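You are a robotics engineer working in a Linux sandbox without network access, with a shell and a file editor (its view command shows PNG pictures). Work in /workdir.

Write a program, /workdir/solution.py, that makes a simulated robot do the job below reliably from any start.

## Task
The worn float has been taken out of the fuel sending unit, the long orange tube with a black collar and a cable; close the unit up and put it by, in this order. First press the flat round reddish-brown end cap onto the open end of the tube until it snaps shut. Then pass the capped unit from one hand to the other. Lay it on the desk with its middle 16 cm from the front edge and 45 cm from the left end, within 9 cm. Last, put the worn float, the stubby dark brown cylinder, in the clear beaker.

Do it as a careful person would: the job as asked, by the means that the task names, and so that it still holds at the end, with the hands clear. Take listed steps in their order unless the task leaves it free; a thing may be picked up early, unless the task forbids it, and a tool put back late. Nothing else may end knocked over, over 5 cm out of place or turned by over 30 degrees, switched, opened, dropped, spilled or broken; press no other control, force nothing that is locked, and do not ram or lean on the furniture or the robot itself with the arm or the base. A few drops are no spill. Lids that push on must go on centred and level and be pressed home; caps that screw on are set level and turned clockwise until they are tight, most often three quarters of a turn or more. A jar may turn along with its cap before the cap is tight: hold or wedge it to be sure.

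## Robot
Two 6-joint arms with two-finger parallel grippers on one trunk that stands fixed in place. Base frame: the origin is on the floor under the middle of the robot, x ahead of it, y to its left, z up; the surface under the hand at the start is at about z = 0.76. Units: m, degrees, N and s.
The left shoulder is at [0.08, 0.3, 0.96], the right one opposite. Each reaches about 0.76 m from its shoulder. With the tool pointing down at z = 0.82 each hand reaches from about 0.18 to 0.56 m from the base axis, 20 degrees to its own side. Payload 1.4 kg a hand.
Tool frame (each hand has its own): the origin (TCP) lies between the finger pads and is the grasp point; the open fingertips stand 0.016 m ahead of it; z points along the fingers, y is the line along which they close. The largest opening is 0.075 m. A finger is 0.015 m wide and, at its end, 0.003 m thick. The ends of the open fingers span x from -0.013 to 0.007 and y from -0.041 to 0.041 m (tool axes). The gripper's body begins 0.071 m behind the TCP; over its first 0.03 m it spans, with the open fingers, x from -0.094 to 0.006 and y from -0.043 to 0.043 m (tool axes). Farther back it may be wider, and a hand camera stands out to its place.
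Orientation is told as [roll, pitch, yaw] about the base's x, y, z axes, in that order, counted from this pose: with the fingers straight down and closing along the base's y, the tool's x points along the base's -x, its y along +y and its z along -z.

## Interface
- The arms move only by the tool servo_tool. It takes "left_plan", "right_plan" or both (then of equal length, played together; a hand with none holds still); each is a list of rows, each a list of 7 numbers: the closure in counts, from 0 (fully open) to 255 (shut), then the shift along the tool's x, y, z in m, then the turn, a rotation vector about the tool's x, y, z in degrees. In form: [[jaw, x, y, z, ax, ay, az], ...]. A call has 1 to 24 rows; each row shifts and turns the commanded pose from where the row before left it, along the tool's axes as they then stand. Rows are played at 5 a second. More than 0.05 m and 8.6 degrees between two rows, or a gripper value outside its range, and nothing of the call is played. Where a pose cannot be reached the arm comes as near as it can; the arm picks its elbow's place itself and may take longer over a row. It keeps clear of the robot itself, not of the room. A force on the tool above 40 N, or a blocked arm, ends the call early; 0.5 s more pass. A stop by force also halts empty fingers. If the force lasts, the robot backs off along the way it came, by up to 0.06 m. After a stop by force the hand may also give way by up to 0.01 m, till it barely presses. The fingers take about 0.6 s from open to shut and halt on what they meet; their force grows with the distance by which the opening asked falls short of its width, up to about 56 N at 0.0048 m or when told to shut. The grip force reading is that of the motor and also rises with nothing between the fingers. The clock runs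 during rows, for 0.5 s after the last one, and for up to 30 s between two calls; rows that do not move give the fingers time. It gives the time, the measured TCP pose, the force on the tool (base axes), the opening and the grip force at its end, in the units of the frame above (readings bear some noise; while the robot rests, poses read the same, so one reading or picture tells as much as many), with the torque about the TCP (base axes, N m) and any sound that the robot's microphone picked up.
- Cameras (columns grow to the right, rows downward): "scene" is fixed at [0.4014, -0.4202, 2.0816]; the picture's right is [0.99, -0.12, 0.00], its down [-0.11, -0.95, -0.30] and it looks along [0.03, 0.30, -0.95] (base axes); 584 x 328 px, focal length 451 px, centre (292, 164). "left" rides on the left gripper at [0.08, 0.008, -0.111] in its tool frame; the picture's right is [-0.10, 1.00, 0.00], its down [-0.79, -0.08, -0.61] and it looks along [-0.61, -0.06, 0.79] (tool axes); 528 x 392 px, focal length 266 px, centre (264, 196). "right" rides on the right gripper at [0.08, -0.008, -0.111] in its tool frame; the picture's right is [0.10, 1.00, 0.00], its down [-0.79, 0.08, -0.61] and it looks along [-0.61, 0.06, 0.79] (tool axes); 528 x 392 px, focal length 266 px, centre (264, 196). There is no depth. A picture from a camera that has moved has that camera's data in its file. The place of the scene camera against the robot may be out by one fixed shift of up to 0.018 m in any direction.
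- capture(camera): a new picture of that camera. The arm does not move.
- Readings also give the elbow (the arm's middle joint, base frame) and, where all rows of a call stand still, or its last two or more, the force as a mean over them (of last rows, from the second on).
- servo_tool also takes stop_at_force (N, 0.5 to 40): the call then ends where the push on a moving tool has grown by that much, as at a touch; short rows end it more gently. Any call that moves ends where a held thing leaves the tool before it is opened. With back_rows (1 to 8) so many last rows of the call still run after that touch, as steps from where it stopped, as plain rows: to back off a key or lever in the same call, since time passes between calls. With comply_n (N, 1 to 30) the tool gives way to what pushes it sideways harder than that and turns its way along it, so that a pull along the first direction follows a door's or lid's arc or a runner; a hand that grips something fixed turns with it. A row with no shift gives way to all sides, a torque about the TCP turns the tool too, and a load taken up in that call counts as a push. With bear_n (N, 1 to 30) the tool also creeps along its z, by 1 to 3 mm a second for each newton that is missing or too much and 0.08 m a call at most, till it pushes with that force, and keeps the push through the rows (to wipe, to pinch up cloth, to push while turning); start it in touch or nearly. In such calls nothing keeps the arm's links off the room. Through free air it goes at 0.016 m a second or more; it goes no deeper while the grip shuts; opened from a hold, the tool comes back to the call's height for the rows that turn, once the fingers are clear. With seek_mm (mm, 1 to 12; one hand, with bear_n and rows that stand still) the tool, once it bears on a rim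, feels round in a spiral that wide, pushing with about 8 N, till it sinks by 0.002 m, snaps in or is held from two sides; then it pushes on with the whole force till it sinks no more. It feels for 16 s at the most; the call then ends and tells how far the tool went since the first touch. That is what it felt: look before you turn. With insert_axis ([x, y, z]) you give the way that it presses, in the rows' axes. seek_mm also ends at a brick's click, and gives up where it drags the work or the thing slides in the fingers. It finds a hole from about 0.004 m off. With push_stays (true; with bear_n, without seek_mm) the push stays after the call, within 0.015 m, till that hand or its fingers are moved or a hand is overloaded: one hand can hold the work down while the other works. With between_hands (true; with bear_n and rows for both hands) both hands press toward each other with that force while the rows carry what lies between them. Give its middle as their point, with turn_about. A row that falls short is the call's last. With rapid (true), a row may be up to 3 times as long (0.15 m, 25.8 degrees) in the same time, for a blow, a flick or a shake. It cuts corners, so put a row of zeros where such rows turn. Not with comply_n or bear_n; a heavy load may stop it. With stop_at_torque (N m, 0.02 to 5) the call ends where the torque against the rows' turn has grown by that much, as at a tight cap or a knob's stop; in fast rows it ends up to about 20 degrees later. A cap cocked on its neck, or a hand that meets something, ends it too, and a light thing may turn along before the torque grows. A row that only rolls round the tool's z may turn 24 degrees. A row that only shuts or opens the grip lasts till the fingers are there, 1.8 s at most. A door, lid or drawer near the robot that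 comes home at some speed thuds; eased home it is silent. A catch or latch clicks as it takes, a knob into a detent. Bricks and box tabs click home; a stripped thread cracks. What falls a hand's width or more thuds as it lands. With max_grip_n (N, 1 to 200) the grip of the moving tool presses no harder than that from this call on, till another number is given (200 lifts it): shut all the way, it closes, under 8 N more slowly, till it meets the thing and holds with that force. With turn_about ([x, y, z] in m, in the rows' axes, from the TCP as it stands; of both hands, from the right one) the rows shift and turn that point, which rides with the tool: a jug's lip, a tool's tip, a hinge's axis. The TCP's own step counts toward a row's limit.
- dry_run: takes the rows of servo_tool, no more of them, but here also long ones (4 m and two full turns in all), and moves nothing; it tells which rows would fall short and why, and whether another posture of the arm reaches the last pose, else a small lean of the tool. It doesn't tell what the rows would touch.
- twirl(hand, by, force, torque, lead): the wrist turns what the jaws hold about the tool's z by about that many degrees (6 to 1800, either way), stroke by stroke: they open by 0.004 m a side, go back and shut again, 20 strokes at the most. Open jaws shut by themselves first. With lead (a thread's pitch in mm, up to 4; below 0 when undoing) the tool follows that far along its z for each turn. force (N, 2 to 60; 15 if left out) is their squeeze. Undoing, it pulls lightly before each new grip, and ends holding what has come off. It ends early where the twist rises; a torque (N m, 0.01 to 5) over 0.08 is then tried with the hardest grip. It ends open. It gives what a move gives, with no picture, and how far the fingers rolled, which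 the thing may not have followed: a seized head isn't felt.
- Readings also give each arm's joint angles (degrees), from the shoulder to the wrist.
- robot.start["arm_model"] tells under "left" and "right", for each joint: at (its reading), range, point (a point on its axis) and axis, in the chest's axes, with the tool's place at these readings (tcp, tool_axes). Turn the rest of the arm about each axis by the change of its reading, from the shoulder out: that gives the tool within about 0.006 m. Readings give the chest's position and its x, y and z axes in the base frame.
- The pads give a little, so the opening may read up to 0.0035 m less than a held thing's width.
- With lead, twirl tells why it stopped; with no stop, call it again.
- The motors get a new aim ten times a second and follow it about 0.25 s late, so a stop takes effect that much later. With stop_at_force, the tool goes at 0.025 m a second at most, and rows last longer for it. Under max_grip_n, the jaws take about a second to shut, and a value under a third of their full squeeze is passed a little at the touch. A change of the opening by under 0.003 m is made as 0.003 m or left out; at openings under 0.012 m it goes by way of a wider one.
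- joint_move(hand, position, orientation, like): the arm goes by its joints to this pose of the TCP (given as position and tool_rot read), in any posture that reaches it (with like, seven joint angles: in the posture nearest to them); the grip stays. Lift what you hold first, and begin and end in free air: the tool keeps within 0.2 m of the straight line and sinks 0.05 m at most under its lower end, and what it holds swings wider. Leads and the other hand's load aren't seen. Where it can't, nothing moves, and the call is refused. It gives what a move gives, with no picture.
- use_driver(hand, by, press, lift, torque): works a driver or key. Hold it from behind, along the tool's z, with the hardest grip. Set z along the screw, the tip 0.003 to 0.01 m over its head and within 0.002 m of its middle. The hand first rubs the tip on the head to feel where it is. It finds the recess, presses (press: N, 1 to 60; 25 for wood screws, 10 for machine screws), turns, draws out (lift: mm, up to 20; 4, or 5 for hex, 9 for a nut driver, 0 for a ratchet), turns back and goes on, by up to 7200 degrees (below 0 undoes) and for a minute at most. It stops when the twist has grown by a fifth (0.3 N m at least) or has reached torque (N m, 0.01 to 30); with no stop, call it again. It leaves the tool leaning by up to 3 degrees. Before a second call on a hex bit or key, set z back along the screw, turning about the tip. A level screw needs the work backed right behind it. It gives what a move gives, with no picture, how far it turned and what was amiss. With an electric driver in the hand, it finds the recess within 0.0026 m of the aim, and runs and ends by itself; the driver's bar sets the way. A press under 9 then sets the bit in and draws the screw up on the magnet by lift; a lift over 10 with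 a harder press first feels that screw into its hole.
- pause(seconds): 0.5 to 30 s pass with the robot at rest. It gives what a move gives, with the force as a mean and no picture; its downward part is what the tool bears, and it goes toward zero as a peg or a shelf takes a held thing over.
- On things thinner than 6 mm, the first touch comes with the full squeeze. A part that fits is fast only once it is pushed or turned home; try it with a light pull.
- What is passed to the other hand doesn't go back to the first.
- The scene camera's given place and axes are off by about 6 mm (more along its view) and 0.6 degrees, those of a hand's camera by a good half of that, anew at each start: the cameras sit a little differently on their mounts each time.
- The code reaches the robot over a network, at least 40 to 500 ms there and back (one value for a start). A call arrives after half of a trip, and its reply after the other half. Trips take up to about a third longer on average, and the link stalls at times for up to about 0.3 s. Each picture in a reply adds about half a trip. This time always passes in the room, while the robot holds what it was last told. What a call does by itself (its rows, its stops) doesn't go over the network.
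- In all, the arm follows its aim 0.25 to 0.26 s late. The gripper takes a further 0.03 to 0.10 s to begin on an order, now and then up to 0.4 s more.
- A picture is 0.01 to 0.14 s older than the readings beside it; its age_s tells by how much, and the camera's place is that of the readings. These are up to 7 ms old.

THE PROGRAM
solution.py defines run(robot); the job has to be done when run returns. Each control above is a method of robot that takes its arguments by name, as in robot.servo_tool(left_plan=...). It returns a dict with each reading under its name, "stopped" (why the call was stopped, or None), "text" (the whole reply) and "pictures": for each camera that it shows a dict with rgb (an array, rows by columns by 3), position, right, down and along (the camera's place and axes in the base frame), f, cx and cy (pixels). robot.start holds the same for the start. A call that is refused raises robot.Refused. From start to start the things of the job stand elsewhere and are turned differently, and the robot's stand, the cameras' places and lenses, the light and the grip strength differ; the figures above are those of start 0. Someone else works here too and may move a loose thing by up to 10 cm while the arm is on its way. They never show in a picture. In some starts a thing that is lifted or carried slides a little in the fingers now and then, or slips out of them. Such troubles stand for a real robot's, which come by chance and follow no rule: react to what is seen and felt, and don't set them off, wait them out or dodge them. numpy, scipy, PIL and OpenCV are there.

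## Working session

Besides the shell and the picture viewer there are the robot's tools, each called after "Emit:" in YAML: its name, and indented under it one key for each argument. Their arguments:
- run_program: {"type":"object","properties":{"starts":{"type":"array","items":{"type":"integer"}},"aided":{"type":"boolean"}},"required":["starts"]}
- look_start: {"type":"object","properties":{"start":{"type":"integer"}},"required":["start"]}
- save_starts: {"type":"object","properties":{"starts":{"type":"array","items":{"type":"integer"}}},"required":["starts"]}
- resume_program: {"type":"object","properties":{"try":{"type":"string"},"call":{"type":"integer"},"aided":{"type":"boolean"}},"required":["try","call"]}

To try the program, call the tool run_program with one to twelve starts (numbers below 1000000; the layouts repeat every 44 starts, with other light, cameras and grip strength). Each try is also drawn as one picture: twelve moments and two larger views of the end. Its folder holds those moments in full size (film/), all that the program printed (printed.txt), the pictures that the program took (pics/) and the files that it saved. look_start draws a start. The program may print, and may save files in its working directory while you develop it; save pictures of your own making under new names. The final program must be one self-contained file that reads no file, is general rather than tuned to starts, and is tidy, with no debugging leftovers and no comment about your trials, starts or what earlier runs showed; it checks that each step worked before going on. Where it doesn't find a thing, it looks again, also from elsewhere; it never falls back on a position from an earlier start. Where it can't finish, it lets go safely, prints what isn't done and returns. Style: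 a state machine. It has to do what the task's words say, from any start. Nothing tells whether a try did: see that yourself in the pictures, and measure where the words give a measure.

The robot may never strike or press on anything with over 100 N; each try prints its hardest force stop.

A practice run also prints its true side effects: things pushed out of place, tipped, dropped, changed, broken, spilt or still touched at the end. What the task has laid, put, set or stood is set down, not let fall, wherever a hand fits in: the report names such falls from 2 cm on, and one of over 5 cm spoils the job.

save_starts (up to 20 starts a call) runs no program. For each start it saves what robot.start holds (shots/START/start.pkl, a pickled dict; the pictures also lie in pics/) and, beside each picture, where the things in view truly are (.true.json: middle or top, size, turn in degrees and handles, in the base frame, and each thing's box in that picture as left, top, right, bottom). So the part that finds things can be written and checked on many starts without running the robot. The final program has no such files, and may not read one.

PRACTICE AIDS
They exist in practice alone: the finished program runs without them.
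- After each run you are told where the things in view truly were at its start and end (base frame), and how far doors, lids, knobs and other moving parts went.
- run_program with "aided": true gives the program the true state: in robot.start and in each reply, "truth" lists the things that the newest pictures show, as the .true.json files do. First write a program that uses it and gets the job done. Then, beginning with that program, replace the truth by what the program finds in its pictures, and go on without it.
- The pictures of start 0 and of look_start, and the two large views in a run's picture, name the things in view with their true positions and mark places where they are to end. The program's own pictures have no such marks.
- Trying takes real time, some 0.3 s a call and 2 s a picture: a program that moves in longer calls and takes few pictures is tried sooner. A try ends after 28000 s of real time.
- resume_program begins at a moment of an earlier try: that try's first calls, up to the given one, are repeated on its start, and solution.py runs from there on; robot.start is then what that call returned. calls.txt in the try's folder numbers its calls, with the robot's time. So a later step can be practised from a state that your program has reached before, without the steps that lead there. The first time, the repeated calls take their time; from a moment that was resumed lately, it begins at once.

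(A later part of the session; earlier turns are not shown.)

Emit:
run_program:
  starts: [1,5,13,21,29,37,17,33]
  aided: true

```text
start 1: the program ran to its end; ended at 29 s after 25 calls; force stops 0; side effects: none; picture: runs/021_start1/film.png
truly, at the start (base frame, m): fuel sending unit middle [0.453, 0.257, 0.794], turned -153.0 degrees; desk front top [0.491, -0.248, 0.76], turned -84.0 degrees; old sender float middle [0.39, -0.015, 0.775], turned 118.0 degrees; lab beaker middle [0.429, -0.192, 0.807], turned -131.0 degrees; sender connector middle [0.36, 0.208, 0.767], turned 73.0 degrees; connector latch middle [0.344, 0.197, 0.767], turned to -0.0 degrees (shut 0.0, open 14.0); sender cable middle [0.522, 0.181, 0.782]; sender end cap middle [0.465, 0.0, 0.765], turned -84.0 degrees; keyboard tray middle [0.567, -0.12, 0.648], slid to 0.0 (shut 0.0, open 0.28); fuse holder cap middle [0.729, -0.196, 0.821], turned -84.0 degrees; tester switch middle [0.725, -0.155, 0.814], turned to -10.0 degrees (shut -10.0, open 10.0); test probe middle [0.627, 0.029, 0.768], turned 114.0 degrees; one amp fuse middle [0.754, -0.261, 0.767], turned -89.0 degrees; fuse dish middle [0.756, -0.286, 0.77], turned -84.0 degrees; one amp fuse middle [0.759, -0.273, 0.767], turned -84.0 degrees; test probe middle [0.653, 0.023, 0.768], turned 109.0 degrees
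truly, at the end (base frame, m): fuel sending unit middle [0.453, 0.257, 0.794], turned -153.0 degrees; desk front top [0.491, -0.248, 0.76], turned -84.0 degrees; old sender float middle [0.39, -0.015, 0.775], turned 118.0 degrees; lab beaker middle [0.429, -0.192, 0.807], turned -131.0 degrees; sender cable middle [0.522, 0.181, 0.782]; sender connector middle [0.36, 0.208, 0.767], turned 73.0 degrees; sender end cap middle [0.465, 0.0, 0.765], turned -84.0 degrees; test probe middle [0.627, 0.029, 0.768], turned 114.0 degrees; test probe middle [0.653, 0.023, 0.768], turned 109.0 degrees; multimeter dial middle [0.771, 0.087, 0.801], turned to 0.0 degrees (shut 0.0, open 135.0); test lead middle [0.773, 0.101, 0.764]; multimeter middle [0.785, 0.094, 0.78], turned -64.0 degrees; test lead middle [0.794, 0.101, 0.766]; caliper slider middle [0.888, 0.286, 0.794], slid to 0.0 (shut 0.0, open 0.15); keyboard tray middle [0.567, -0.12, 0.648], slid to 0.0 (shut 0.0, open 0.28); fuse holder cap middle [0.729, -0.196, 0.821], turned -84.0 degrees
truly, parts that move: connector latch turns from 0 (shut) to 14 (open) degrees: -0 at the start, -0 to -0 on the way, -0 at the end; keyboard tray slides from 0 (shut) to 280 (open) mm: 0 at the start, 0 to 0 on the way, 0 at the end; tester switch turns from -10 (shut) to 10 (open) degrees: -10 at the start, -10 to -10 on the way, -10 at the end; multimeter dial turns from 0 (shut) to 135 (open) degrees: 0 at the start, 0 to 0 on the way, 0 at the end; fuel gauge needle turns from 0 (shut) to 100 (open) degrees: -0 at the start, -0 to -0 on the way, -0 at the end; caliper slider slides from 0 (shut) to 150 (open) mm: 0 at the start, 0 to 0 on the way, 0 at the end

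start 5: the program ran to its end; ended at 33 s after 25 calls; force stops 0; side effects: none; picture: runs/021_start5/film.png
truly, at the start (base frame, m): fuel sending unit middle [0.439, 0.209, 0.794], turned -155.0 degrees; desk front top [0.463, -0.297, 0.76], turned -86.0 degrees; old sender float middle [0.385, -0.128, 0.775], turned 131.0 degrees; lab beaker middle [0.513, -0.143, 0.807], turned 41.0 degrees; sender connector middle [0.345, 0.162, 0.767], turned 71.0 degrees; connector latch middle [0.328, 0.152, 0.767], turned to -0.0 degrees (shut 0.0, open 14.0); sender cable middle [0.506, 0.131, 0.782]; sender end cap middle [0.444, -0.048, 0.765], turned -86.0 degrees; fuse holder cap middle [0.702, -0.252, 0.821], turned -86.0 degrees; tester switch middle [0.699, -0.211, 0.814], turned to -10.0 degrees (shut -10.0, open 10.0); fuel gauge tester middle [0.727, -0.198, 0.795], turned -86.0 degrees; fuse dish middle [0.727, -0.343, 0.77], turned -86.0 degrees; smoked five amp fuse middle [0.728, -0.366, 0.767], turned -86.0 degrees; test probe middle [0.607, -0.024, 0.768], turned 112.0 degrees; test probe middle [0.633, -0.031, 0.768], turned 108.0 degrees; tester battery middle [0.766, -0.15, 0.796], turned -86.0 degrees
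truly, at the end (base frame, m): fuel sending unit middle [0.439, 0.209, 0.794], turned -155.0 degrees; desk front top [0.463, -0.297, 0.76], turned -86.0 degrees; old sender float middle [0.385, -0.128, 0.775], turned 131.0 degrees; lab beaker middle [0.513, -0.143, 0.807], turned 41.0 degrees; sender cable middle [0.506, 0.131, 0.782]; sender connector middle [0.345, 0.162, 0.767], turned 71.0 degrees; sender end cap middle [0.444, -0.048, 0.765], turned -86.0 degrees; test probe middle [0.607, -0.024, 0.768], turned 112.0 degrees; test probe middle [0.633, -0.031, 0.768], turned 108.0 degrees; black lead plug middle [0.7, 0.023, 0.797], turned -66.0 degrees; red lead plug middle [0.721, -0.008, 0.797], turned -66.0 degrees; multimeter dial middle [0.753, 0.03, 0.801], turned to 0.0 degrees (shut 0.0, open 135.0); test lead middle [0.755, 0.044, 0.764]; multimeter middle [0.767, 0.036, 0.78], turned -66.0 degrees; test lead middle [0.775, 0.043, 0.766]; keyboard tray middle [0.543, -0.171, 0.648], slid to 0.0 (shut 0.0, open 0.28)
truly, parts that move: connector latch turns from 0 (shut) to 14 (open) degrees: -0 at the start, -0 to -0 on the way, -0 at the end; tester switch turns from -10 (shut) to 10 (open) degrees: -10 at the start, -10 to -10 on the way, -10 at the end; multimeter dial turns from 0 (shut) to 135 (open) degrees: 0 at the start, 0 to 0 on the way, 0 at the end; fuel gauge needle turns from 0 (shut) to 100 (open) degrees: -0 at the start, -0 to -0 on the way, -0 at the end; keyboard tray slides from 0 (shut) to 280 (open) mm: 0 at the start, 0 to 0 on the way, 0 at the end

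start 13: the program ran to its end; ended at 26 s after 25 calls; force stops 0; side effects: none; picture: runs/021_start13/film.png
truly, at the start (base frame, m): fuel sending unit middle [0.449, 0.238, 0.794], turned -158.0 degrees; desk front top [0.447, -0.269, 0.76], turned -89.0 degrees; old sender float middle [0.356, -0.021, 0.775], turned 41.0 degrees; lab beaker middle [0.533, -0.137, 0.807], turned -144.0 degrees; sender connector middle [0.352, 0.195, 0.767], turned 68.0 degrees; connector latch middle [0.335, 0.186, 0.767], turned to -0.0 degrees (shut 0.0, open 14.0); sender cable middle [0.512, 0.156, 0.782]; fuse holder cap middle [0.689, -0.236, 0.821], turned -89.0 degrees; sender end cap middle [0.441, -0.02, 0.765], turned -89.0 degrees; tester switch middle [0.688, -0.195, 0.814], turned to -10.0 degrees (shut -10.0, open 10.0); fuse dish middle [0.709, -0.328, 0.77], turned -89.0 degrees; smoked five amp fuse middle [0.709, -0.351, 0.767], turned -89.0 degrees; fuel gauge tester middle [0.716, -0.183, 0.795], turned -89.0 degrees; test probe middle [0.605, -0.004, 0.768], turned 109.0 degrees; test probe middle [0.631, -0.012, 0.768], turned 105.0 degrees; tester battery middle [0.757, -0.137, 0.796], turned -89.0 degrees
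truly, at the end (base frame, m): fuel sending unit middle [0.449, 0.238, 0.794], turned -158.0 degrees; desk front top [0.447, -0.269, 0.76], turned -89.0 degrees; old sender float middle [0.356, -0.021, 0.775], turned 41.0 degrees; lab beaker middle [0.533, -0.137, 0.807], turned -144.0 degrees; sender cable middle [0.512, 0.156, 0.782]; sender connector middle [0.352, 0.195, 0.767], turned 68.0 degrees; sender end cap middle [0.441, -0.02, 0.765], turned -89.0 degrees; test probe middle [0.605, -0.004, 0.768], turned 109.0 degrees; test probe middle [0.631, -0.012, 0.768], turned 105.0 degrees; black lead plug middle [0.7, 0.039, 0.797], turned -69.0 degrees; red lead plug middle [0.719, 0.007, 0.797], turned -69.0 degrees; multimeter dial middle [0.753, 0.043, 0.801], turned to 0.0 degrees (shut 0.0, open 135.0); test lead middle [0.756, 0.057, 0.764]; multimeter middle [0.767, 0.049, 0.78], turned -69.0 degrees; test lead middle [0.776, 0.055, 0.766]; fuse holder cap middle [0.689, -0.236, 0.821], turned -89.0 degrees
truly, parts that move: connector latch turns from 0 (shut) to 14 (open) degrees: -0 at the start, -0 to -0 on the way, -0 at the end; tester switch turns from -10 (shut) to 10 (open) degrees: -10 at the start, -10 to -10 on the way, -10 at the end; fuel gauge needle turns from 0 (shut) to 100 (open) degrees: -0 at the start, -0 to -0 on the way, -0 at the end; multimeter dial turns from 0 (shut) to 135 (open) degrees: 0 at the start, 0 to 0 on the way, 0 at the end; keyboard tray slides from 0 (shut) to 280 (open) mm: 0 at the start, 0 to 0 on the way, 0 at the end

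start 21: the program ran to its end; ended at 13 s after 25 calls; force stops 0; side effects: none; picture: runs/021_start21/film.png
truly, at the start (base frame, m): fuel sending unit middle [0.258, 0.427, 0.794], turned -128.0 degrees; desk front top [0.575, 0.03, 0.76], turned -50.0 degrees; old sender float middle [0.47, 0.257, 0.775], turned 138.0 degrees; lab beaker middle [0.434, 0.085, 0.807], turned 71.0 degrees; sender cable middle [0.357, 0.403, 0.782]; sender end cap middle [0.413, 0.22, 0.765], turned -50.0 degrees; test probe middle [0.53, 0.335, 0.768], turned 148.0 degrees; test probe middle [0.555, 0.345, 0.768], turned 144.0 degrees; keyboard middle [0.483, 0.215, 0.669], turned -49.0 degrees; black lead plug middle [0.577, 0.428, 0.797], turned -30.0 degrees; red lead plug middle [0.612, 0.416, 0.797], turned -30.0 degrees; multimeter dial middle [0.616, 0.465, 0.801], turned to 0.0 degrees (shut 0.0, open 135.0); keyboard tray middle [0.565, 0.179, 0.648], slid to 0.0 (shut 0.0, open 0.28); test lead middle [0.609, 0.478, 0.764]; multimeter middle [0.623, 0.478, 0.78], turned -30.0 degrees; test lead middle [0.626, 0.489, 0.766]
truly, at the end (base frame, m): fuel sending unit middle [0.258, 0.427, 0.794], turned -149.0 degrees; desk front top [0.575, 0.03, 0.76], turned -50.0 degrees; old sender float middle [0.47, 0.257, 0.775], turned 138.0 degrees; lab beaker middle [0.434, 0.085, 0.807], turned 71.0 degrees; sender cable middle [0.357, 0.404, 0.782]; sender end cap middle [0.413, 0.22, 0.765], turned -50.0 degrees; test probe middle [0.53, 0.335, 0.768], turned 148.0 degrees; test probe middle [0.555, 0.345, 0.768], turned 144.0 degrees; keyboard middle [0.483, 0.215, 0.669], turned -49.0 degrees; black lead plug middle [0.577, 0.428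, 0.797], turned -30.0 degrees; red lead plug middle [0.612, 0.416, 0.797], turned -30.0 degrees; multimeter dial middle [0.616, 0.465, 0.801], turned to 0.0 degrees (shut 0.0, open 135.0); keyboard tray middle [0.565, 0.179, 0.648], slid to 0.0 (shut 0.0, open 0.28); test lead middle [0.609, 0.478, 0.764]; multimeter middle [0.623, 0.478, 0.78], turned -30.0 degrees; test lead middle [0.626, 0.489, 0.766]
truly, parts that move: multimeter dial turns from 0 (shut) to 135 (open) degrees: 0 at the start, 0 to 0 on the way, 0 at the end; keyboard tray slides from 0 (shut) to 280 (open) mm: 0 at the start, 0 to 0 on the way, 0 at the end

start 29: the program ran to its end; ended at 35 s after 25 calls; force stops 0; side effects: none; picture: runs/021_start29/film.png
truly, at the start (base frame, m): fuel sending unit middle [0.471, 0.135, 0.794], turned -164.0 degrees; desk front top [0.419, -0.369, 0.76], turned -94.0 degrees; old sender float middle [0.355, -0.21, 0.775], turned 58.0 degrees; lab beaker middle [0.521, -0.382, 0.807], turned -171.0 degrees; sender end cap middle [0.438, -0.12, 0.765], turned -94.0 degrees; sender connector middle [0.37, 0.103, 0.767], turned 62.0 degrees; connector latch middle [0.353, 0.095, 0.767], turned to -0.0 degrees (shut 0.0, open 14.0); tester switch middle [0.665, -0.319, 0.814], turned to -10.0 degrees (shut -10.0, open 10.0); fuse holder cap middle [0.662, -0.359, 0.821], turned -94.0 degrees; sender cable middle [0.525, 0.048, 0.782]; fuel gauge tester middle [0.694, -0.31, 0.795], turned -94.0 degrees; test probe middle [0.602, -0.12, 0.768], turned 103.0 degrees; test probe middle [0.627, -0.131, 0.768], turned 99.0 degrees; fuse dish middle [0.673, -0.454, 0.77], turned -94.0 degrees; smoked five amp fuse middle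 [0.671, -0.476, 0.767], turned -94.0 degrees; tester battery middle [0.74, -0.268, 0.796], turned -94.0 degrees
truly, at the end (base frame, m): fuel sending unit middle [0.471, 0.135, 0.794], turned -164.0 degrees; desk front top [0.419, -0.369, 0.76], turned -94.0 degrees; old sender float middle [0.355, -0.21, 0.775], turned 58.0 degrees; lab beaker middle [0.49, -0.3, 0.807], turned -169.0 degrees; sender cable middle [0.525, 0.048, 0.782]; sender connector middle [0.37, 0.103, 0.767], turned 62.0 degrees; connector latch middle [0.353, 0.095, 0.767], turned to -0.0 degrees (shut 0.0, open 14.0); sender end cap middle [0.438, -0.12, 0.765], turned -94.0 degrees; test probe middle [0.602, -0.12, 0.768], turned 103.0 degrees; test probe middle [0.627, -0.131, 0.768], turned 99.0 degrees; black lead plug middle [0.701, -0.088, 0.797], turned -74.0 degrees; red lead plug middle [0.717, -0.121, 0.797], turned -74.0 degrees; multimeter dial middle [0.754, -0.088, 0.801], turned to 0.0 degrees (shut 0.0, open 135.0); test lead middle [0.758, -0.075, 0.764]; multimeter middle [0.769, -0.084, 0.78], turned -74.0 degrees; cut cable tie middle [0.819, -0.014, 0.762], turned 177.0 degrees
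truly, parts that move: connector latch turns from 0 (shut) to 14 (open) degrees: -0 at the start, -0 to -0 on the way, -0 at the end; tester switch turns from -10 (shut) to 10 (open) degrees: -10 at the start, -10 to -10 on the way, -10 at the end; multimeter dial turns from 0 (shut) to 135 (open) degrees: 0 at the start, 0 to 0 on the way, 0 at the end; monitor power key slides from 0 (shut) to 1 (open) mm: -0 at the start, -0 to -0 on the way, -0 at the end; fuel gauge needle turns from 0 (shut) to 100 (open) degrees: -0 at the start, -0 to -0 on the way, -0 at the end

start 37: the program ran to its end; ended at 26 s after 25 calls; force stops 0; side effects: none; picture: runs/021_start37/film.png
truly, at the start (base frame, m): fuel sending unit middle [0.509, 0.133, 0.794], turned -165.0 degrees; desk front top [0.443, -0.37, 0.76], turned -96.0 degrees; old sender float middle [0.355, -0.227, 0.775], turned -10.0 degrees; lab beaker middle [0.523, -0.283, 0.807], turned -148.0 degrees; sender end cap middle [0.469, -0.121, 0.765], turned -96.0 degrees; sender connector middle [0.407, 0.104, 0.767], turned 61.0 degrees; connector latch middle [0.39, 0.096, 0.767], turned to -0.0 degrees (shut 0.0, open 14.0); test probe middle [0.633, -0.126, 0.768], turned 102.0 degrees; sender cable middle [0.561, 0.045, 0.782]; fuel gauge tester middle [0.721, -0.317, 0.795], turned -96.0 degrees; test probe middle [0.658, -0.137, 0.768], turned 98.0 degrees; black lead plug middle [0.733, -0.096, 0.797], turned -76.0 degrees; multimeter dial middle [0.786, -0.098, 0.801], turned to 0.0 degrees (shut 0.0, open 135.0)
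truly, at the end (base frame, m): fuel sending unit middle [0.509, 0.133, 0.794], turned -165.0 degrees; desk front top [0.443, -0.37, 0.76], turned -96.0 degrees; old sender float middle [0.355, -0.227, 0.775], turned -10.0 degrees; lab beaker middle [0.523, -0.283, 0.807], turned -148.0 degrees; sender cable middle [0.561, 0.045, 0.782]; sender connector middle [0.407, 0.104, 0.767], turned 61.0 degrees; connector latch middle [0.39, 0.096, 0.767], turned to -0.0 degrees (shut 0.0, open 14.0); sender end cap middle [0.469, -0.121, 0.765], turned -96.0 degrees; test probe middle [0.633, -0.126, 0.768], turned 102.0 degrees; test probe middle [0.658, -0.137, 0.768], turned 98.0 degrees; black lead plug middle [0.733, -0.096, 0.797], turned -76.0 degrees; red lead plug middle [0.748, -0.129, 0.797], turned -76.0 degrees; multimeter dial middle [0.786, -0.098, 0.801], turned to 0.0 degrees (shut 0.0, open 135.0); test lead middle [0.791, -0.084, 0.764]; multimeter middle [0.801, -0.094, 0.78], turned -76.0 degrees; test lead middle [0.811, -0.089, 0.766]
truly, parts that move: connector latch turns from 0 (shut) to 14 (open) degrees: -0 at the start, -0 to -0 on the way, -0 at the end; multimeter dial turns from 0 (shut) to 135 (open) degrees: 0 at the start, 0 to 0 on the way, 0 at the end; monitor power key slides from 0 (shut) to 1 (open) mm: -0 at the start, -0 to -0 on the way, -0 at the end; tester switch turns from -10 (shut) to 10 (open) degrees: -10 at the start, -10 to -10 on the way, -10 at the end; keyboard tray slides from 0 (shut) to 280 (open) mm: 0 at the start, 0 to 0 on the way, 0 at the end; fuel gauge needle turns from 0 (shut) to 100 (open) degrees: -0 at the start, -0 to -0 on the way, -0 at the end

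start 17: the program ran to its end; ended at 28 s after 25 calls; force stops 0; side effects: none; picture: runs/021_start17/film.png
truly, at the start (base frame, m): fuel sending unit middle [0.429, 0.291, 0.794], turned -154.0 degrees; desk front top [0.459, -0.216, 0.76], turned -85.0 degrees; old sender float middle [0.479, -0.117, 0.775], turned -38.0 degrees; lab beaker middle [0.479, -0.213, 0.807], turned -63.0 degrees; sender connector middle [0.335, 0.242, 0.767], turned 72.0 degrees; connector latch middle [0.319, 0.232, 0.767], turned to -0.0 degrees (shut 0.0, open 14.0); sender cable middle [0.497, 0.213, 0.782]; sender end cap middle [0.438, 0.033, 0.765], turned -85.0 degrees; test probe middle [0.6, 0.06, 0.768], turned 113.0 degrees; fuse holder cap middle [0.698, -0.166, 0.821], turned -85.0 degrees; five amp fuse middle [0.724, -0.256, 0.767], turned -80.0 degrees; fuse dish middle [0.724, -0.258, 0.77], turned -85.0 degrees; test probe middle [0.626, 0.053, 0.768], turned 109.0 degrees; one amp fuse middle [0.722, -0.232, 0.767], turned -90.0 degrees; tester switch middle [0.695, -0.126, 0.814], turned to -10.0 degrees (shut -10.0, open 10.0); fifteen amp fuse middle [0.729, -0.268, 0.767], turned -90.0 degrees
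truly, at the end (base frame, m): fuel sending unit middle [0.429, 0.291, 0.794], turned -154.0 degrees; desk front top [0.459, -0.216, 0.76], turned -85.0 degrees; old sender float middle [0.479, -0.117, 0.775], turned -38.0 degrees; lab beaker middle [0.479, -0.213, 0.807], turned -63.0 degrees; sender cable middle [0.497, 0.213, 0.782]; sender connector middle [0.335, 0.242, 0.767], turned 72.0 degrees; sender end cap middle [0.438, 0.033, 0.765], turned -85.0 degrees; test probe middle [0.6, 0.06, 0.768], turned 113.0 degrees; test probe middle [0.626, 0.053, 0.768], turned 109.0 degrees; multimeter dial middle [0.745, 0.116, 0.801], turned to 0.0 degrees (shut 0.0, open 135.0); test lead middle [0.747, 0.13, 0.764]; multimeter middle [0.758, 0.122, 0.78], turned -65.0 degrees; cut cable tie middle [0.797, 0.2, 0.762], turned -174.0 degrees; test lead middle [0.767, 0.129, 0.766]; fuse holder cap middle [0.698, -0.166, 0.821], turned -85.0 degrees; tester switch middle [0.695, -0.126, 0.814], turned to -10.0 degrees (shut -10.0, open 10.0)
truly, parts that move: connector latch turns from 0 (shut) to 14 (open) degrees: -0 at the start, -0 to -0 on the way, -0 at the end; tester switch turns from -10 (shut) to 10 (open) degrees: -10 at the start, -10 to -10 on the way, -10 at the end; monitor power key slides from 0 (shut) to 1 (open) mm: -0 at the start, -0 to -0 on the way, -0 at the end; multimeter dial turns from 0 (shut) to 135 (open) degrees: 0 at the start, 0 to 0 on the way, 0 at the end; fuel gauge needle turns from 0 (shut) to 100 (open) degrees: -0 at the start, -0 to -0 on the way, -0 at the end; keyboard tray slides from 0 (shut) to 280 (open) mm: 0 at the start, 0 to 0 on the way, 0 at the end

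start 33: the program ran to its end; ended at 27 s after 25 calls; force stops 0; side effects: none; picture: runs/021_start33/film.png
truly, at the start (base frame, m): fuel sending unit middle [0.437, 0.212, 0.794], turned -164.0 degrees; desk front top [0.385, -0.292, 0.76], turned -94.0 degrees; old sender float middle [0.29, -0.078, 0.775], turned -63.0 degrees; lab beaker middle [0.422, -0.253, 0.807], turned -155.0 degrees; sender connector middle [0.336, 0.18, 0.767], turned 63.0 degrees; connector latch middle [0.319, 0.172, 0.767], turned to -0.0 degrees (shut 0.0, open 14.0); sender cable middle [0.491, 0.125, 0.782]; fuse holder cap middle [0.628, -0.283, 0.821], turned -94.0 degrees; tester switch middle [0.631, -0.242, 0.814], turned to -10.0 degrees (shut -10.0, open 10.0); one amp fuse middle [0.641, -0.352, 0.767], turned -99.0 degrees; fuse dish middle [0.639, -0.377, 0.77], turned -94.0 degrees; fuel gauge tester middle [0.661, -0.233, 0.795], turned -94.0 degrees; one amp fuse middle [0.644, -0.364, 0.767], turned -94.0 degrees; sender end cap middle [0.404, -0.043, 0.765], turned -94.0 degrees; test probe middle [0.568, -0.044, 0.768], turned 104.0 degrees; tester battery middle [0.706, -0.191, 0.796], turned -94.0 degrees
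truly, at the end (base frame, m): fuel sending unit middle [0.437, 0.212, 0.794], turned -164.0 degrees; desk front top [0.385, -0.292, 0.76], turned -94.0 degrees; old sender float middle [0.29, -0.078, 0.775], turned -63.0 degrees; lab beaker middle [0.422, -0.253, 0.807], turned -155.0 degrees; sender cable middle [0.491, 0.125, 0.782]; sender connector middle [0.336, 0.18, 0.767], turned 63.0 degrees; sender end cap middle [0.404, -0.043, 0.765], turned -94.0 degrees; test probe middle [0.568, -0.044, 0.768], turned 104.0 degrees; test probe middle [0.593, -0.054, 0.768], turned 99.0 degrees; black lead plug middle [0.667, -0.011, 0.797], turned -74.0 degrees; fuse holder cap middle [0.628, -0.283, 0.821], turned -94.0 degrees; red lead plug middle [0.683, -0.044, 0.797], turned -74.0 degrees; tester switch middle [0.631, -0.242, 0.814], turned to -10.0 degrees (shut -10.0, open 10.0); multimeter dial middle [0.721, -0.012, 0.801], turned to 0.0 degrees (shut 0.0, open 135.0); test lead middle [0.725, 0.002, 0.764]; multimeter middle [0.735, -0.008, 0.78], turned -74.0 degrees
truly, parts that move: connector latch turns from 0 (shut) to 14 (open) degrees: -0 at the start, -0 to -0 on the way, -0 at the end; tester switch turns from -10 (shut) to 10 (open) degrees: -10 at the start, -10 to -10 on the way, -10 at the end; multimeter dial turns from 0 (shut) to 135 (open) degrees: 0 at the start, 0 to 0 on the way, 0 at the end; fuel gauge needle turns from 0 (shut) to 100 (open) degrees: -0 at the start, -0 to -0 on the way, -0 at the end
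```

```bash
cd /workdir && ls . src dev runs | head -120 && cat src/a_geometry.py src/b_robot.py
```

```text
.:
dev
pics
runs
shots
solution.py
src
start0
v

dev:
common.py
crop.py
e1.py
e10.py
e11.py
e12.py
e13.py
e2.py
e3.py
e4.py
e5.py
e6.py
e7.py
e8.py
e9.py
exp_base.py
feat.py
kin.py
mont.py
reach.py
t1.py
t2.py
t3.py
t4.py
t_hand.py
t_k.py
t_mate.py
t_mate2.py
t_mate3.py
t_size.py
table.py
table2.py
vis.py

runs:
004_start21
005_start0
006_start0
007_start0
008_start0
009_start0
010_start0
011_start0
012_start0
013_start0
014_start0
015_start0
016_start0
017_start0
018_start0
019_start0
020_start0
021_start1
021_start13
021_start17
021_start21
021_start29
021_start33
021_start37
021_start5

src:
a_geometry.py
b_robot.py
c_vision.py
x_collect.py
y_debug.py
"""Cap the fuel sending unit, pass it to the other hand, lay it by, and put the worn float in the beaker."""

import itertools

import cv2
import numpy as np
from scipy import ndimage
from scipy.spatial.transform import Rotation

DESK_Z = 0.76
UP = np.array([0.0, 0.0, 1.0])
FINGERS_DOWN = np.diag([-1.0, 1.0, -1.0])
FULL_OPENING = 0.075
FINGERTIP_Z = 0.0143

GOAL_FROM_FRONT, GOAL_FROM_LEFT, GOAL_RADIUS = 0.16, 0.45, 0.09

UNIT_LENGTH = 0.383
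TUBE_LENGTH = 0.275
TUBE_RADIUS = 0.0223
COLLAR_RADIUS = 0.0345


# ---------------------------------------------------------------- geometry

def unit(vector):
    vector = np.asarray(vector, float)
    return vector / (np.linalg.norm(vector, axis=-1, keepdims=True) + 1e-12)


def turn(vector):
    """Rotation matrix of a rotation vector."""
    return cv2.Rodrigues(np.asarray(vector, float))[0]


def turn_of(matrix):
    return Rotation.from_matrix(matrix).as_rotvec()


def turn_between(a, b):
    normal = np.cross(a, b)
    return turn(unit(normal) * np.arctan2(np.linalg.norm(normal), a @ b))


def heading(azimuth, elevation=0.0):
    a, e = np.radians([azimuth, elevation])
    return np.array([np.cos(a) * np.cos(e), np.sin(a) * np.cos(e), np.sin(e)])


def azimuth_of(vector):
    return np.degrees(np.arctan2(vector[1], vector[0]))


def across(vector, axis):
    """The part of a vector that is square to an axis."""
    return vector - axis * (vector @ axis)


def tool_axes(forward, lean, roll=0.0):
    """Fingers down across the line `forward`, their tips leaning along it, the hand rolled to its left."""
    down = unit(across(-UP, forward))
    square = np.column_stack([-forward, np.cross(forward, down), down])
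    return turn(-forward * np.radians(roll)) @ square @ turn([0, -np.radians(lean), 0])


class Pose:
    def __init__(self, position, axes):
        self.position, self.axes = np.array(position, float), axes

    @classmethod
    def placing(cls, local, point, axes):
        """The pose with these axes that brings a point of the tool to a point of the room."""
        return cls(point - axes @ local, axes)

    def to_room(self, local):
        return self.position + np.asarray(local) @ self.axes.T

    def to_tool(self, points):
        return (points - self.position) @ self.axes

    def shifted(self, shift):
        return Pose(self.position + shift, self.axes)

    def toward(self, other, share):
        return Pose(self.position + share * (other.position - self.position),
                    self.axes @ turn(share * turn_of(self.axes.T @ other.axes)))

    def step_to(self, other):
        """Shift (m) and turn (degrees) to another pose, in this pose's axes."""
        return self.to_tool(other.position), np.degrees(turn_of(self.axes.T @ other.axes))


def finger_points(opening, side):
    """Corners of one finger's cross-sections from its tip to its root, in tool axes."""
    return np.array([(x, side * (opening / 2 + y), FINGERTIP_Z - rise)
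                     for rise in np.linspace(0, 0.08, 9)
                     for x in np.linspace(0.006, -0.006 - 0.9 * rise - max(rise - 0.06, 0), 5)
                     for y in (0, 0.003 + 0.27 * rise)])


def hand_points(opening):
    """Points on the fingers, rail, motor and camera of a hand, in tool axes."""
    rail = itertools.product(np.linspace(-0.094, 0.006, 6), np.linspace(-0.043, 0.043, 5), [-0.066])
    motor = itertools.product((-0.074, -0.044, -0.014), (-0.03, 0, 0.03), (-0.1, -0.14, -0.18))
    camera = itertools.product((0.03, 0.066, 0.1), (-0.02, 0.02), (-0.098, -0.13))
    return np.vstack([finger_points(opening, 1), finger_points(opening, -1), *rail, *motor, *camera])


# ---------------------------------------------------------------- the robot

class Chain:
    """Kinematics of one arm's six moving joints."""

    USED = [0, 1, 3, 4, 5, 6]

    def __init__(self, start, side):
        model = start["arm_model"][side]
        chest = Pose(start["chest position"], np.array(start["chest axes"]).T)
        self.rest = np.radians(model["at"])[self.USED]
        self.low, self.high = np.radians(model["range"])[self.USED].T
        self.pivots = chest.to_room(np.array(model["point"])[self.USED])
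        self.hinges = unit(np.array(model["axis"])[self.USED] @ chest.axes.T)
        self.tool = Pose(chest.to_room(model["tcp"]), turn(turn_of(chest.axes @ np.array(model["tool_axes"]).T)))

    def forward(self, joints):
        """The tool's pose and the Jacobian."""
        axes, shift, pivots, hinges = np.eye(3), np.zeros(3), [], []
        for pivot, hinge, angle in zip(self.pivots, self.hinges, joints - self.rest):
            pivots.append(axes @ pivot + shift)
            hinges.append(axes @ hinge)
            axes = axes @ turn(hinge * angle)
            shift = pivots[-1] - axes @ pivot
        pose = Pose(axes @ self.tool.position + shift, axes @ self.tool.axes)
        return pose, np.vstack([np.cross(hinges, pose.position - pivots).T, np.transpose(hinges)])

    def solve(self, goal, joints, turn_weight=0.2, margin=0.0):
        """The joint angles that come nearest to a pose, and what they miss it by."""
        weights = np.repeat([1, turn_weight], 3)
        for _ in range(40):
            pose, jacobian = self.forward(joints)
            miss = weights * np.r_[goal.position - pose.position, turn_of(goal.axes @ pose.axes.T)]
            if np.linalg.norm(miss) < 1e-5:
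                break
            jacobian = jacobian * weights[:, None]
            pull = jacobian.T @ miss
            jacobian[:, np.where(pull > 0, joints >= self.high - margin, joints <= self.low + margin)] = 0
            step = np.linalg.solve(jacobian.T @ jacobian + 1e-5 * np.eye(6), jacobian.T @ miss)
            if np.abs(step).max() < 1e-5:
                break
            joints = np.clip(joints + step * min(1, 0.4 / np.abs(step).max()), self.low + margin, self.high - margin)
        return joints, np.linalg.norm(miss)


class Arm:
    """One arm. Its joints are springs with friction, so it keeps the pose aimed at apart from the pose reached."""

    STIFFNESS = np.array([80.0, 80.0, 80.0, 10.0, 10.0, 10.0])
    FRICTION = np.radians([0.15, 0.55, 0.35, 0.25, 0.3, 0.3])
    MARGIN = np.radians([5, 5, 28, 4, 30, 4])
    EASY = np.radians([0, 30, 90, 30, 90, 0])

    def __init__(self, rig, side):
        self.rig, self.side = rig, side
        self.chain = Chain(rig.reading, side)
        self.shoulder = self.chain.pivots[0]
        self.aim = self.pose
        self.jaw = 0
        self.mount_error = np.zeros(3)

    @property
    def pose(self):
        angles = self.rig.reading[self.side + "_tool_rot"]
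        axes = Rotation.from_euler("xyz", angles, degrees=True).as_matrix() @ FINGERS_DOWN
        return Pose(self.rig.reading[self.side + "_position"], axes)

    @property
    def opening(self):
        return self.rig.reading[self.side + "_grip_width"]

    def joints_at(self, pose):
        return self.chain.solve(pose, np.radians(self.rig.reading[self.side + "_joint angles"])[Chain.USED])[0]

    def reaches(self, *poses):
        return all(self.chain.solve(pose, self.EASY, margin=self.MARGIN)[1] < 1e-3 for pose in poses)

    def outward(self, point):
        return azimuth_of(point - self.shoulder)

    def nearest(self, pose):
        joints = self.chain.solve(pose, self.EASY, turn_weight=0.1, margin=0.7 * self.MARGIN)[0]
        return self.chain.forward(joints)[0]

    def count_to(self, goal, pace):
        shift, angle = self.aim.step_to(goal)
        return int(np.ceil(max(np.linalg.norm(shift) / 0.035, np.linalg.norm(angle) / 7, 1e-3) / pace))

    def rows_to(self, goal, count):
        """Rows along the straight way to a pose, bent where needed to stay within reach."""
        start, rows = self.aim, []
        for share in np.arange(1, count + 1) / count:
            stage = self.nearest(start.toward(goal, share))
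            for left in range(self.count_to(stage, 1.2), 0, -1):
                before, self.aim = self.aim, self.aim.toward(stage, 1 / left)
                rows.append([self.jaw, *np.concatenate(before.step_to(self.aim)).tolist()])
        return rows

    def move(self, *goals, pace=1.0, rest=0):
        rows = [row for goal in goals for row in self.rows_to(goal, self.count_to(goal, pace))]
        self.rig.play({self: rows}, rest)

    def settle(self, goal, tolerance=0.002, tries=4, pace=1.0):
        """Go to a pose and make up for friction and sag, joint by joint."""
        wanted = self.joints_at(goal)
        sag = np.zeros(6)
        for attempt in range(tries):
            miss = wanted - self.joints_at(self.pose)
            if attempt:
                sag += np.clip(0.5 * miss, -0.02, 0.02)
            lead = self.FRICTION * np.clip(miss / np.radians(0.15), -1, 1)
            self.move(self.chain.forward(wanted + sag + lead)[0], pace=pace)
            if np.linalg.norm(self.pose.position - goal.position) < tolerance:
                break

    def trim(self, position, axis, tolerance=0.0007, tries=6):
        """Bring the tool onto the line through a position, with the wrist alone: its joints move the finest."""
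        wrist = [3, 4]
        for attempt in range(tries):
            miss = across(position - self.pose.position, axis)
            if np.linalg.norm(miss) < tolerance:
                break
            joints, aimed = self.joints_at(self.pose), self.joints_at(self.aim)
            levers = (np.eye(3) - np.outer(axis, axis)) @ self.chain.forward(joints)[1][:3, wrist]
            step = np.linalg.lstsq(levers, miss, rcond=None)[0]
            slack = np.sign(step) * np.clip((joints - aimed)[wrist] * np.sign(step), 0, self.FRICTION[wrist])
            aimed[wrist] += np.clip(step, -0.03, 0.03) + slack
            self.move(self.chain.forward(aimed)[0])

    def pushing(self, relaxed, force):
        """The aim that makes the tool push with a force where it stands, given its aim without that force."""
        jacobian = self.chain.forward(self.joints_at(self.pose))[1]
        return self.chain.forward(self.joints_at(relaxed) + jacobian[:3].T @ force / self.STIFFNESS)[0]

    def open(self, opening=FULL_OPENING):
        self.jaw = int(round(255 * (1 - min(opening / FULL_OPENING, 1))))
        self.rig.play({self: []}, 1)

    def shut(self, squeeze=200):
        self.jaw = 255
        self.rig.play({self: []}, 1, max_grip_n=squeeze)

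    def holds(self, width):
        return self.jaw == 255 and width - 0.008 < self.opening < width + 0.004

    def look(self):
        return self.view_of(self.rig.robot.capture(camera=self.side))

    def view_of(self, reply):
        view = View(reply["pictures"][self.side])
        view.origin -= self.pose.axes @ self.mount_error
        view.hide_hand(self.pose, self.opening)
        return view


class Rig:
    """Both arms, the newest readings and what the microphone has heard."""

    def __init__(self, robot):
        self.robot = robot
        self.reading = dict(robot.start)
        self.heard = ""
        self.left, self.right = Arm(self, "left"), Arm(self, "right")

    def play(self, plans, rest=0, **options):
        length = max(map(len, plans.values())) + rest
        plans = {arm: rows + [[arm.jaw, 0, 0, 0, 0, 0, 0]] * (length - len(rows)) for arm, rows in plans.items()}
        for first in range(0, length, 24):
            rows = {arm.side + "_plan": rows[first:first + 24] for arm, rows in plans.items()}
            reply = self.robot.servo_tool(**rows, **options)
            self.reading.update(reply)
            self.heard += "".join(line for line in reply["text"].splitlines() if line.startswith("heard"))
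            if reply["stopped"] or "out of reach" in reply["text"]:
                for arm in plans:
                    arm.aim = arm.pose
            if reply["stopped"]:
                raise Setback(f"a move was stopped ({reply['stopped']})")

    def look(self):
        return View(self.robot.capture(camera="scene")["pictures"]["scene"])


class Setback(Exception):
    """A step did not work."""
```

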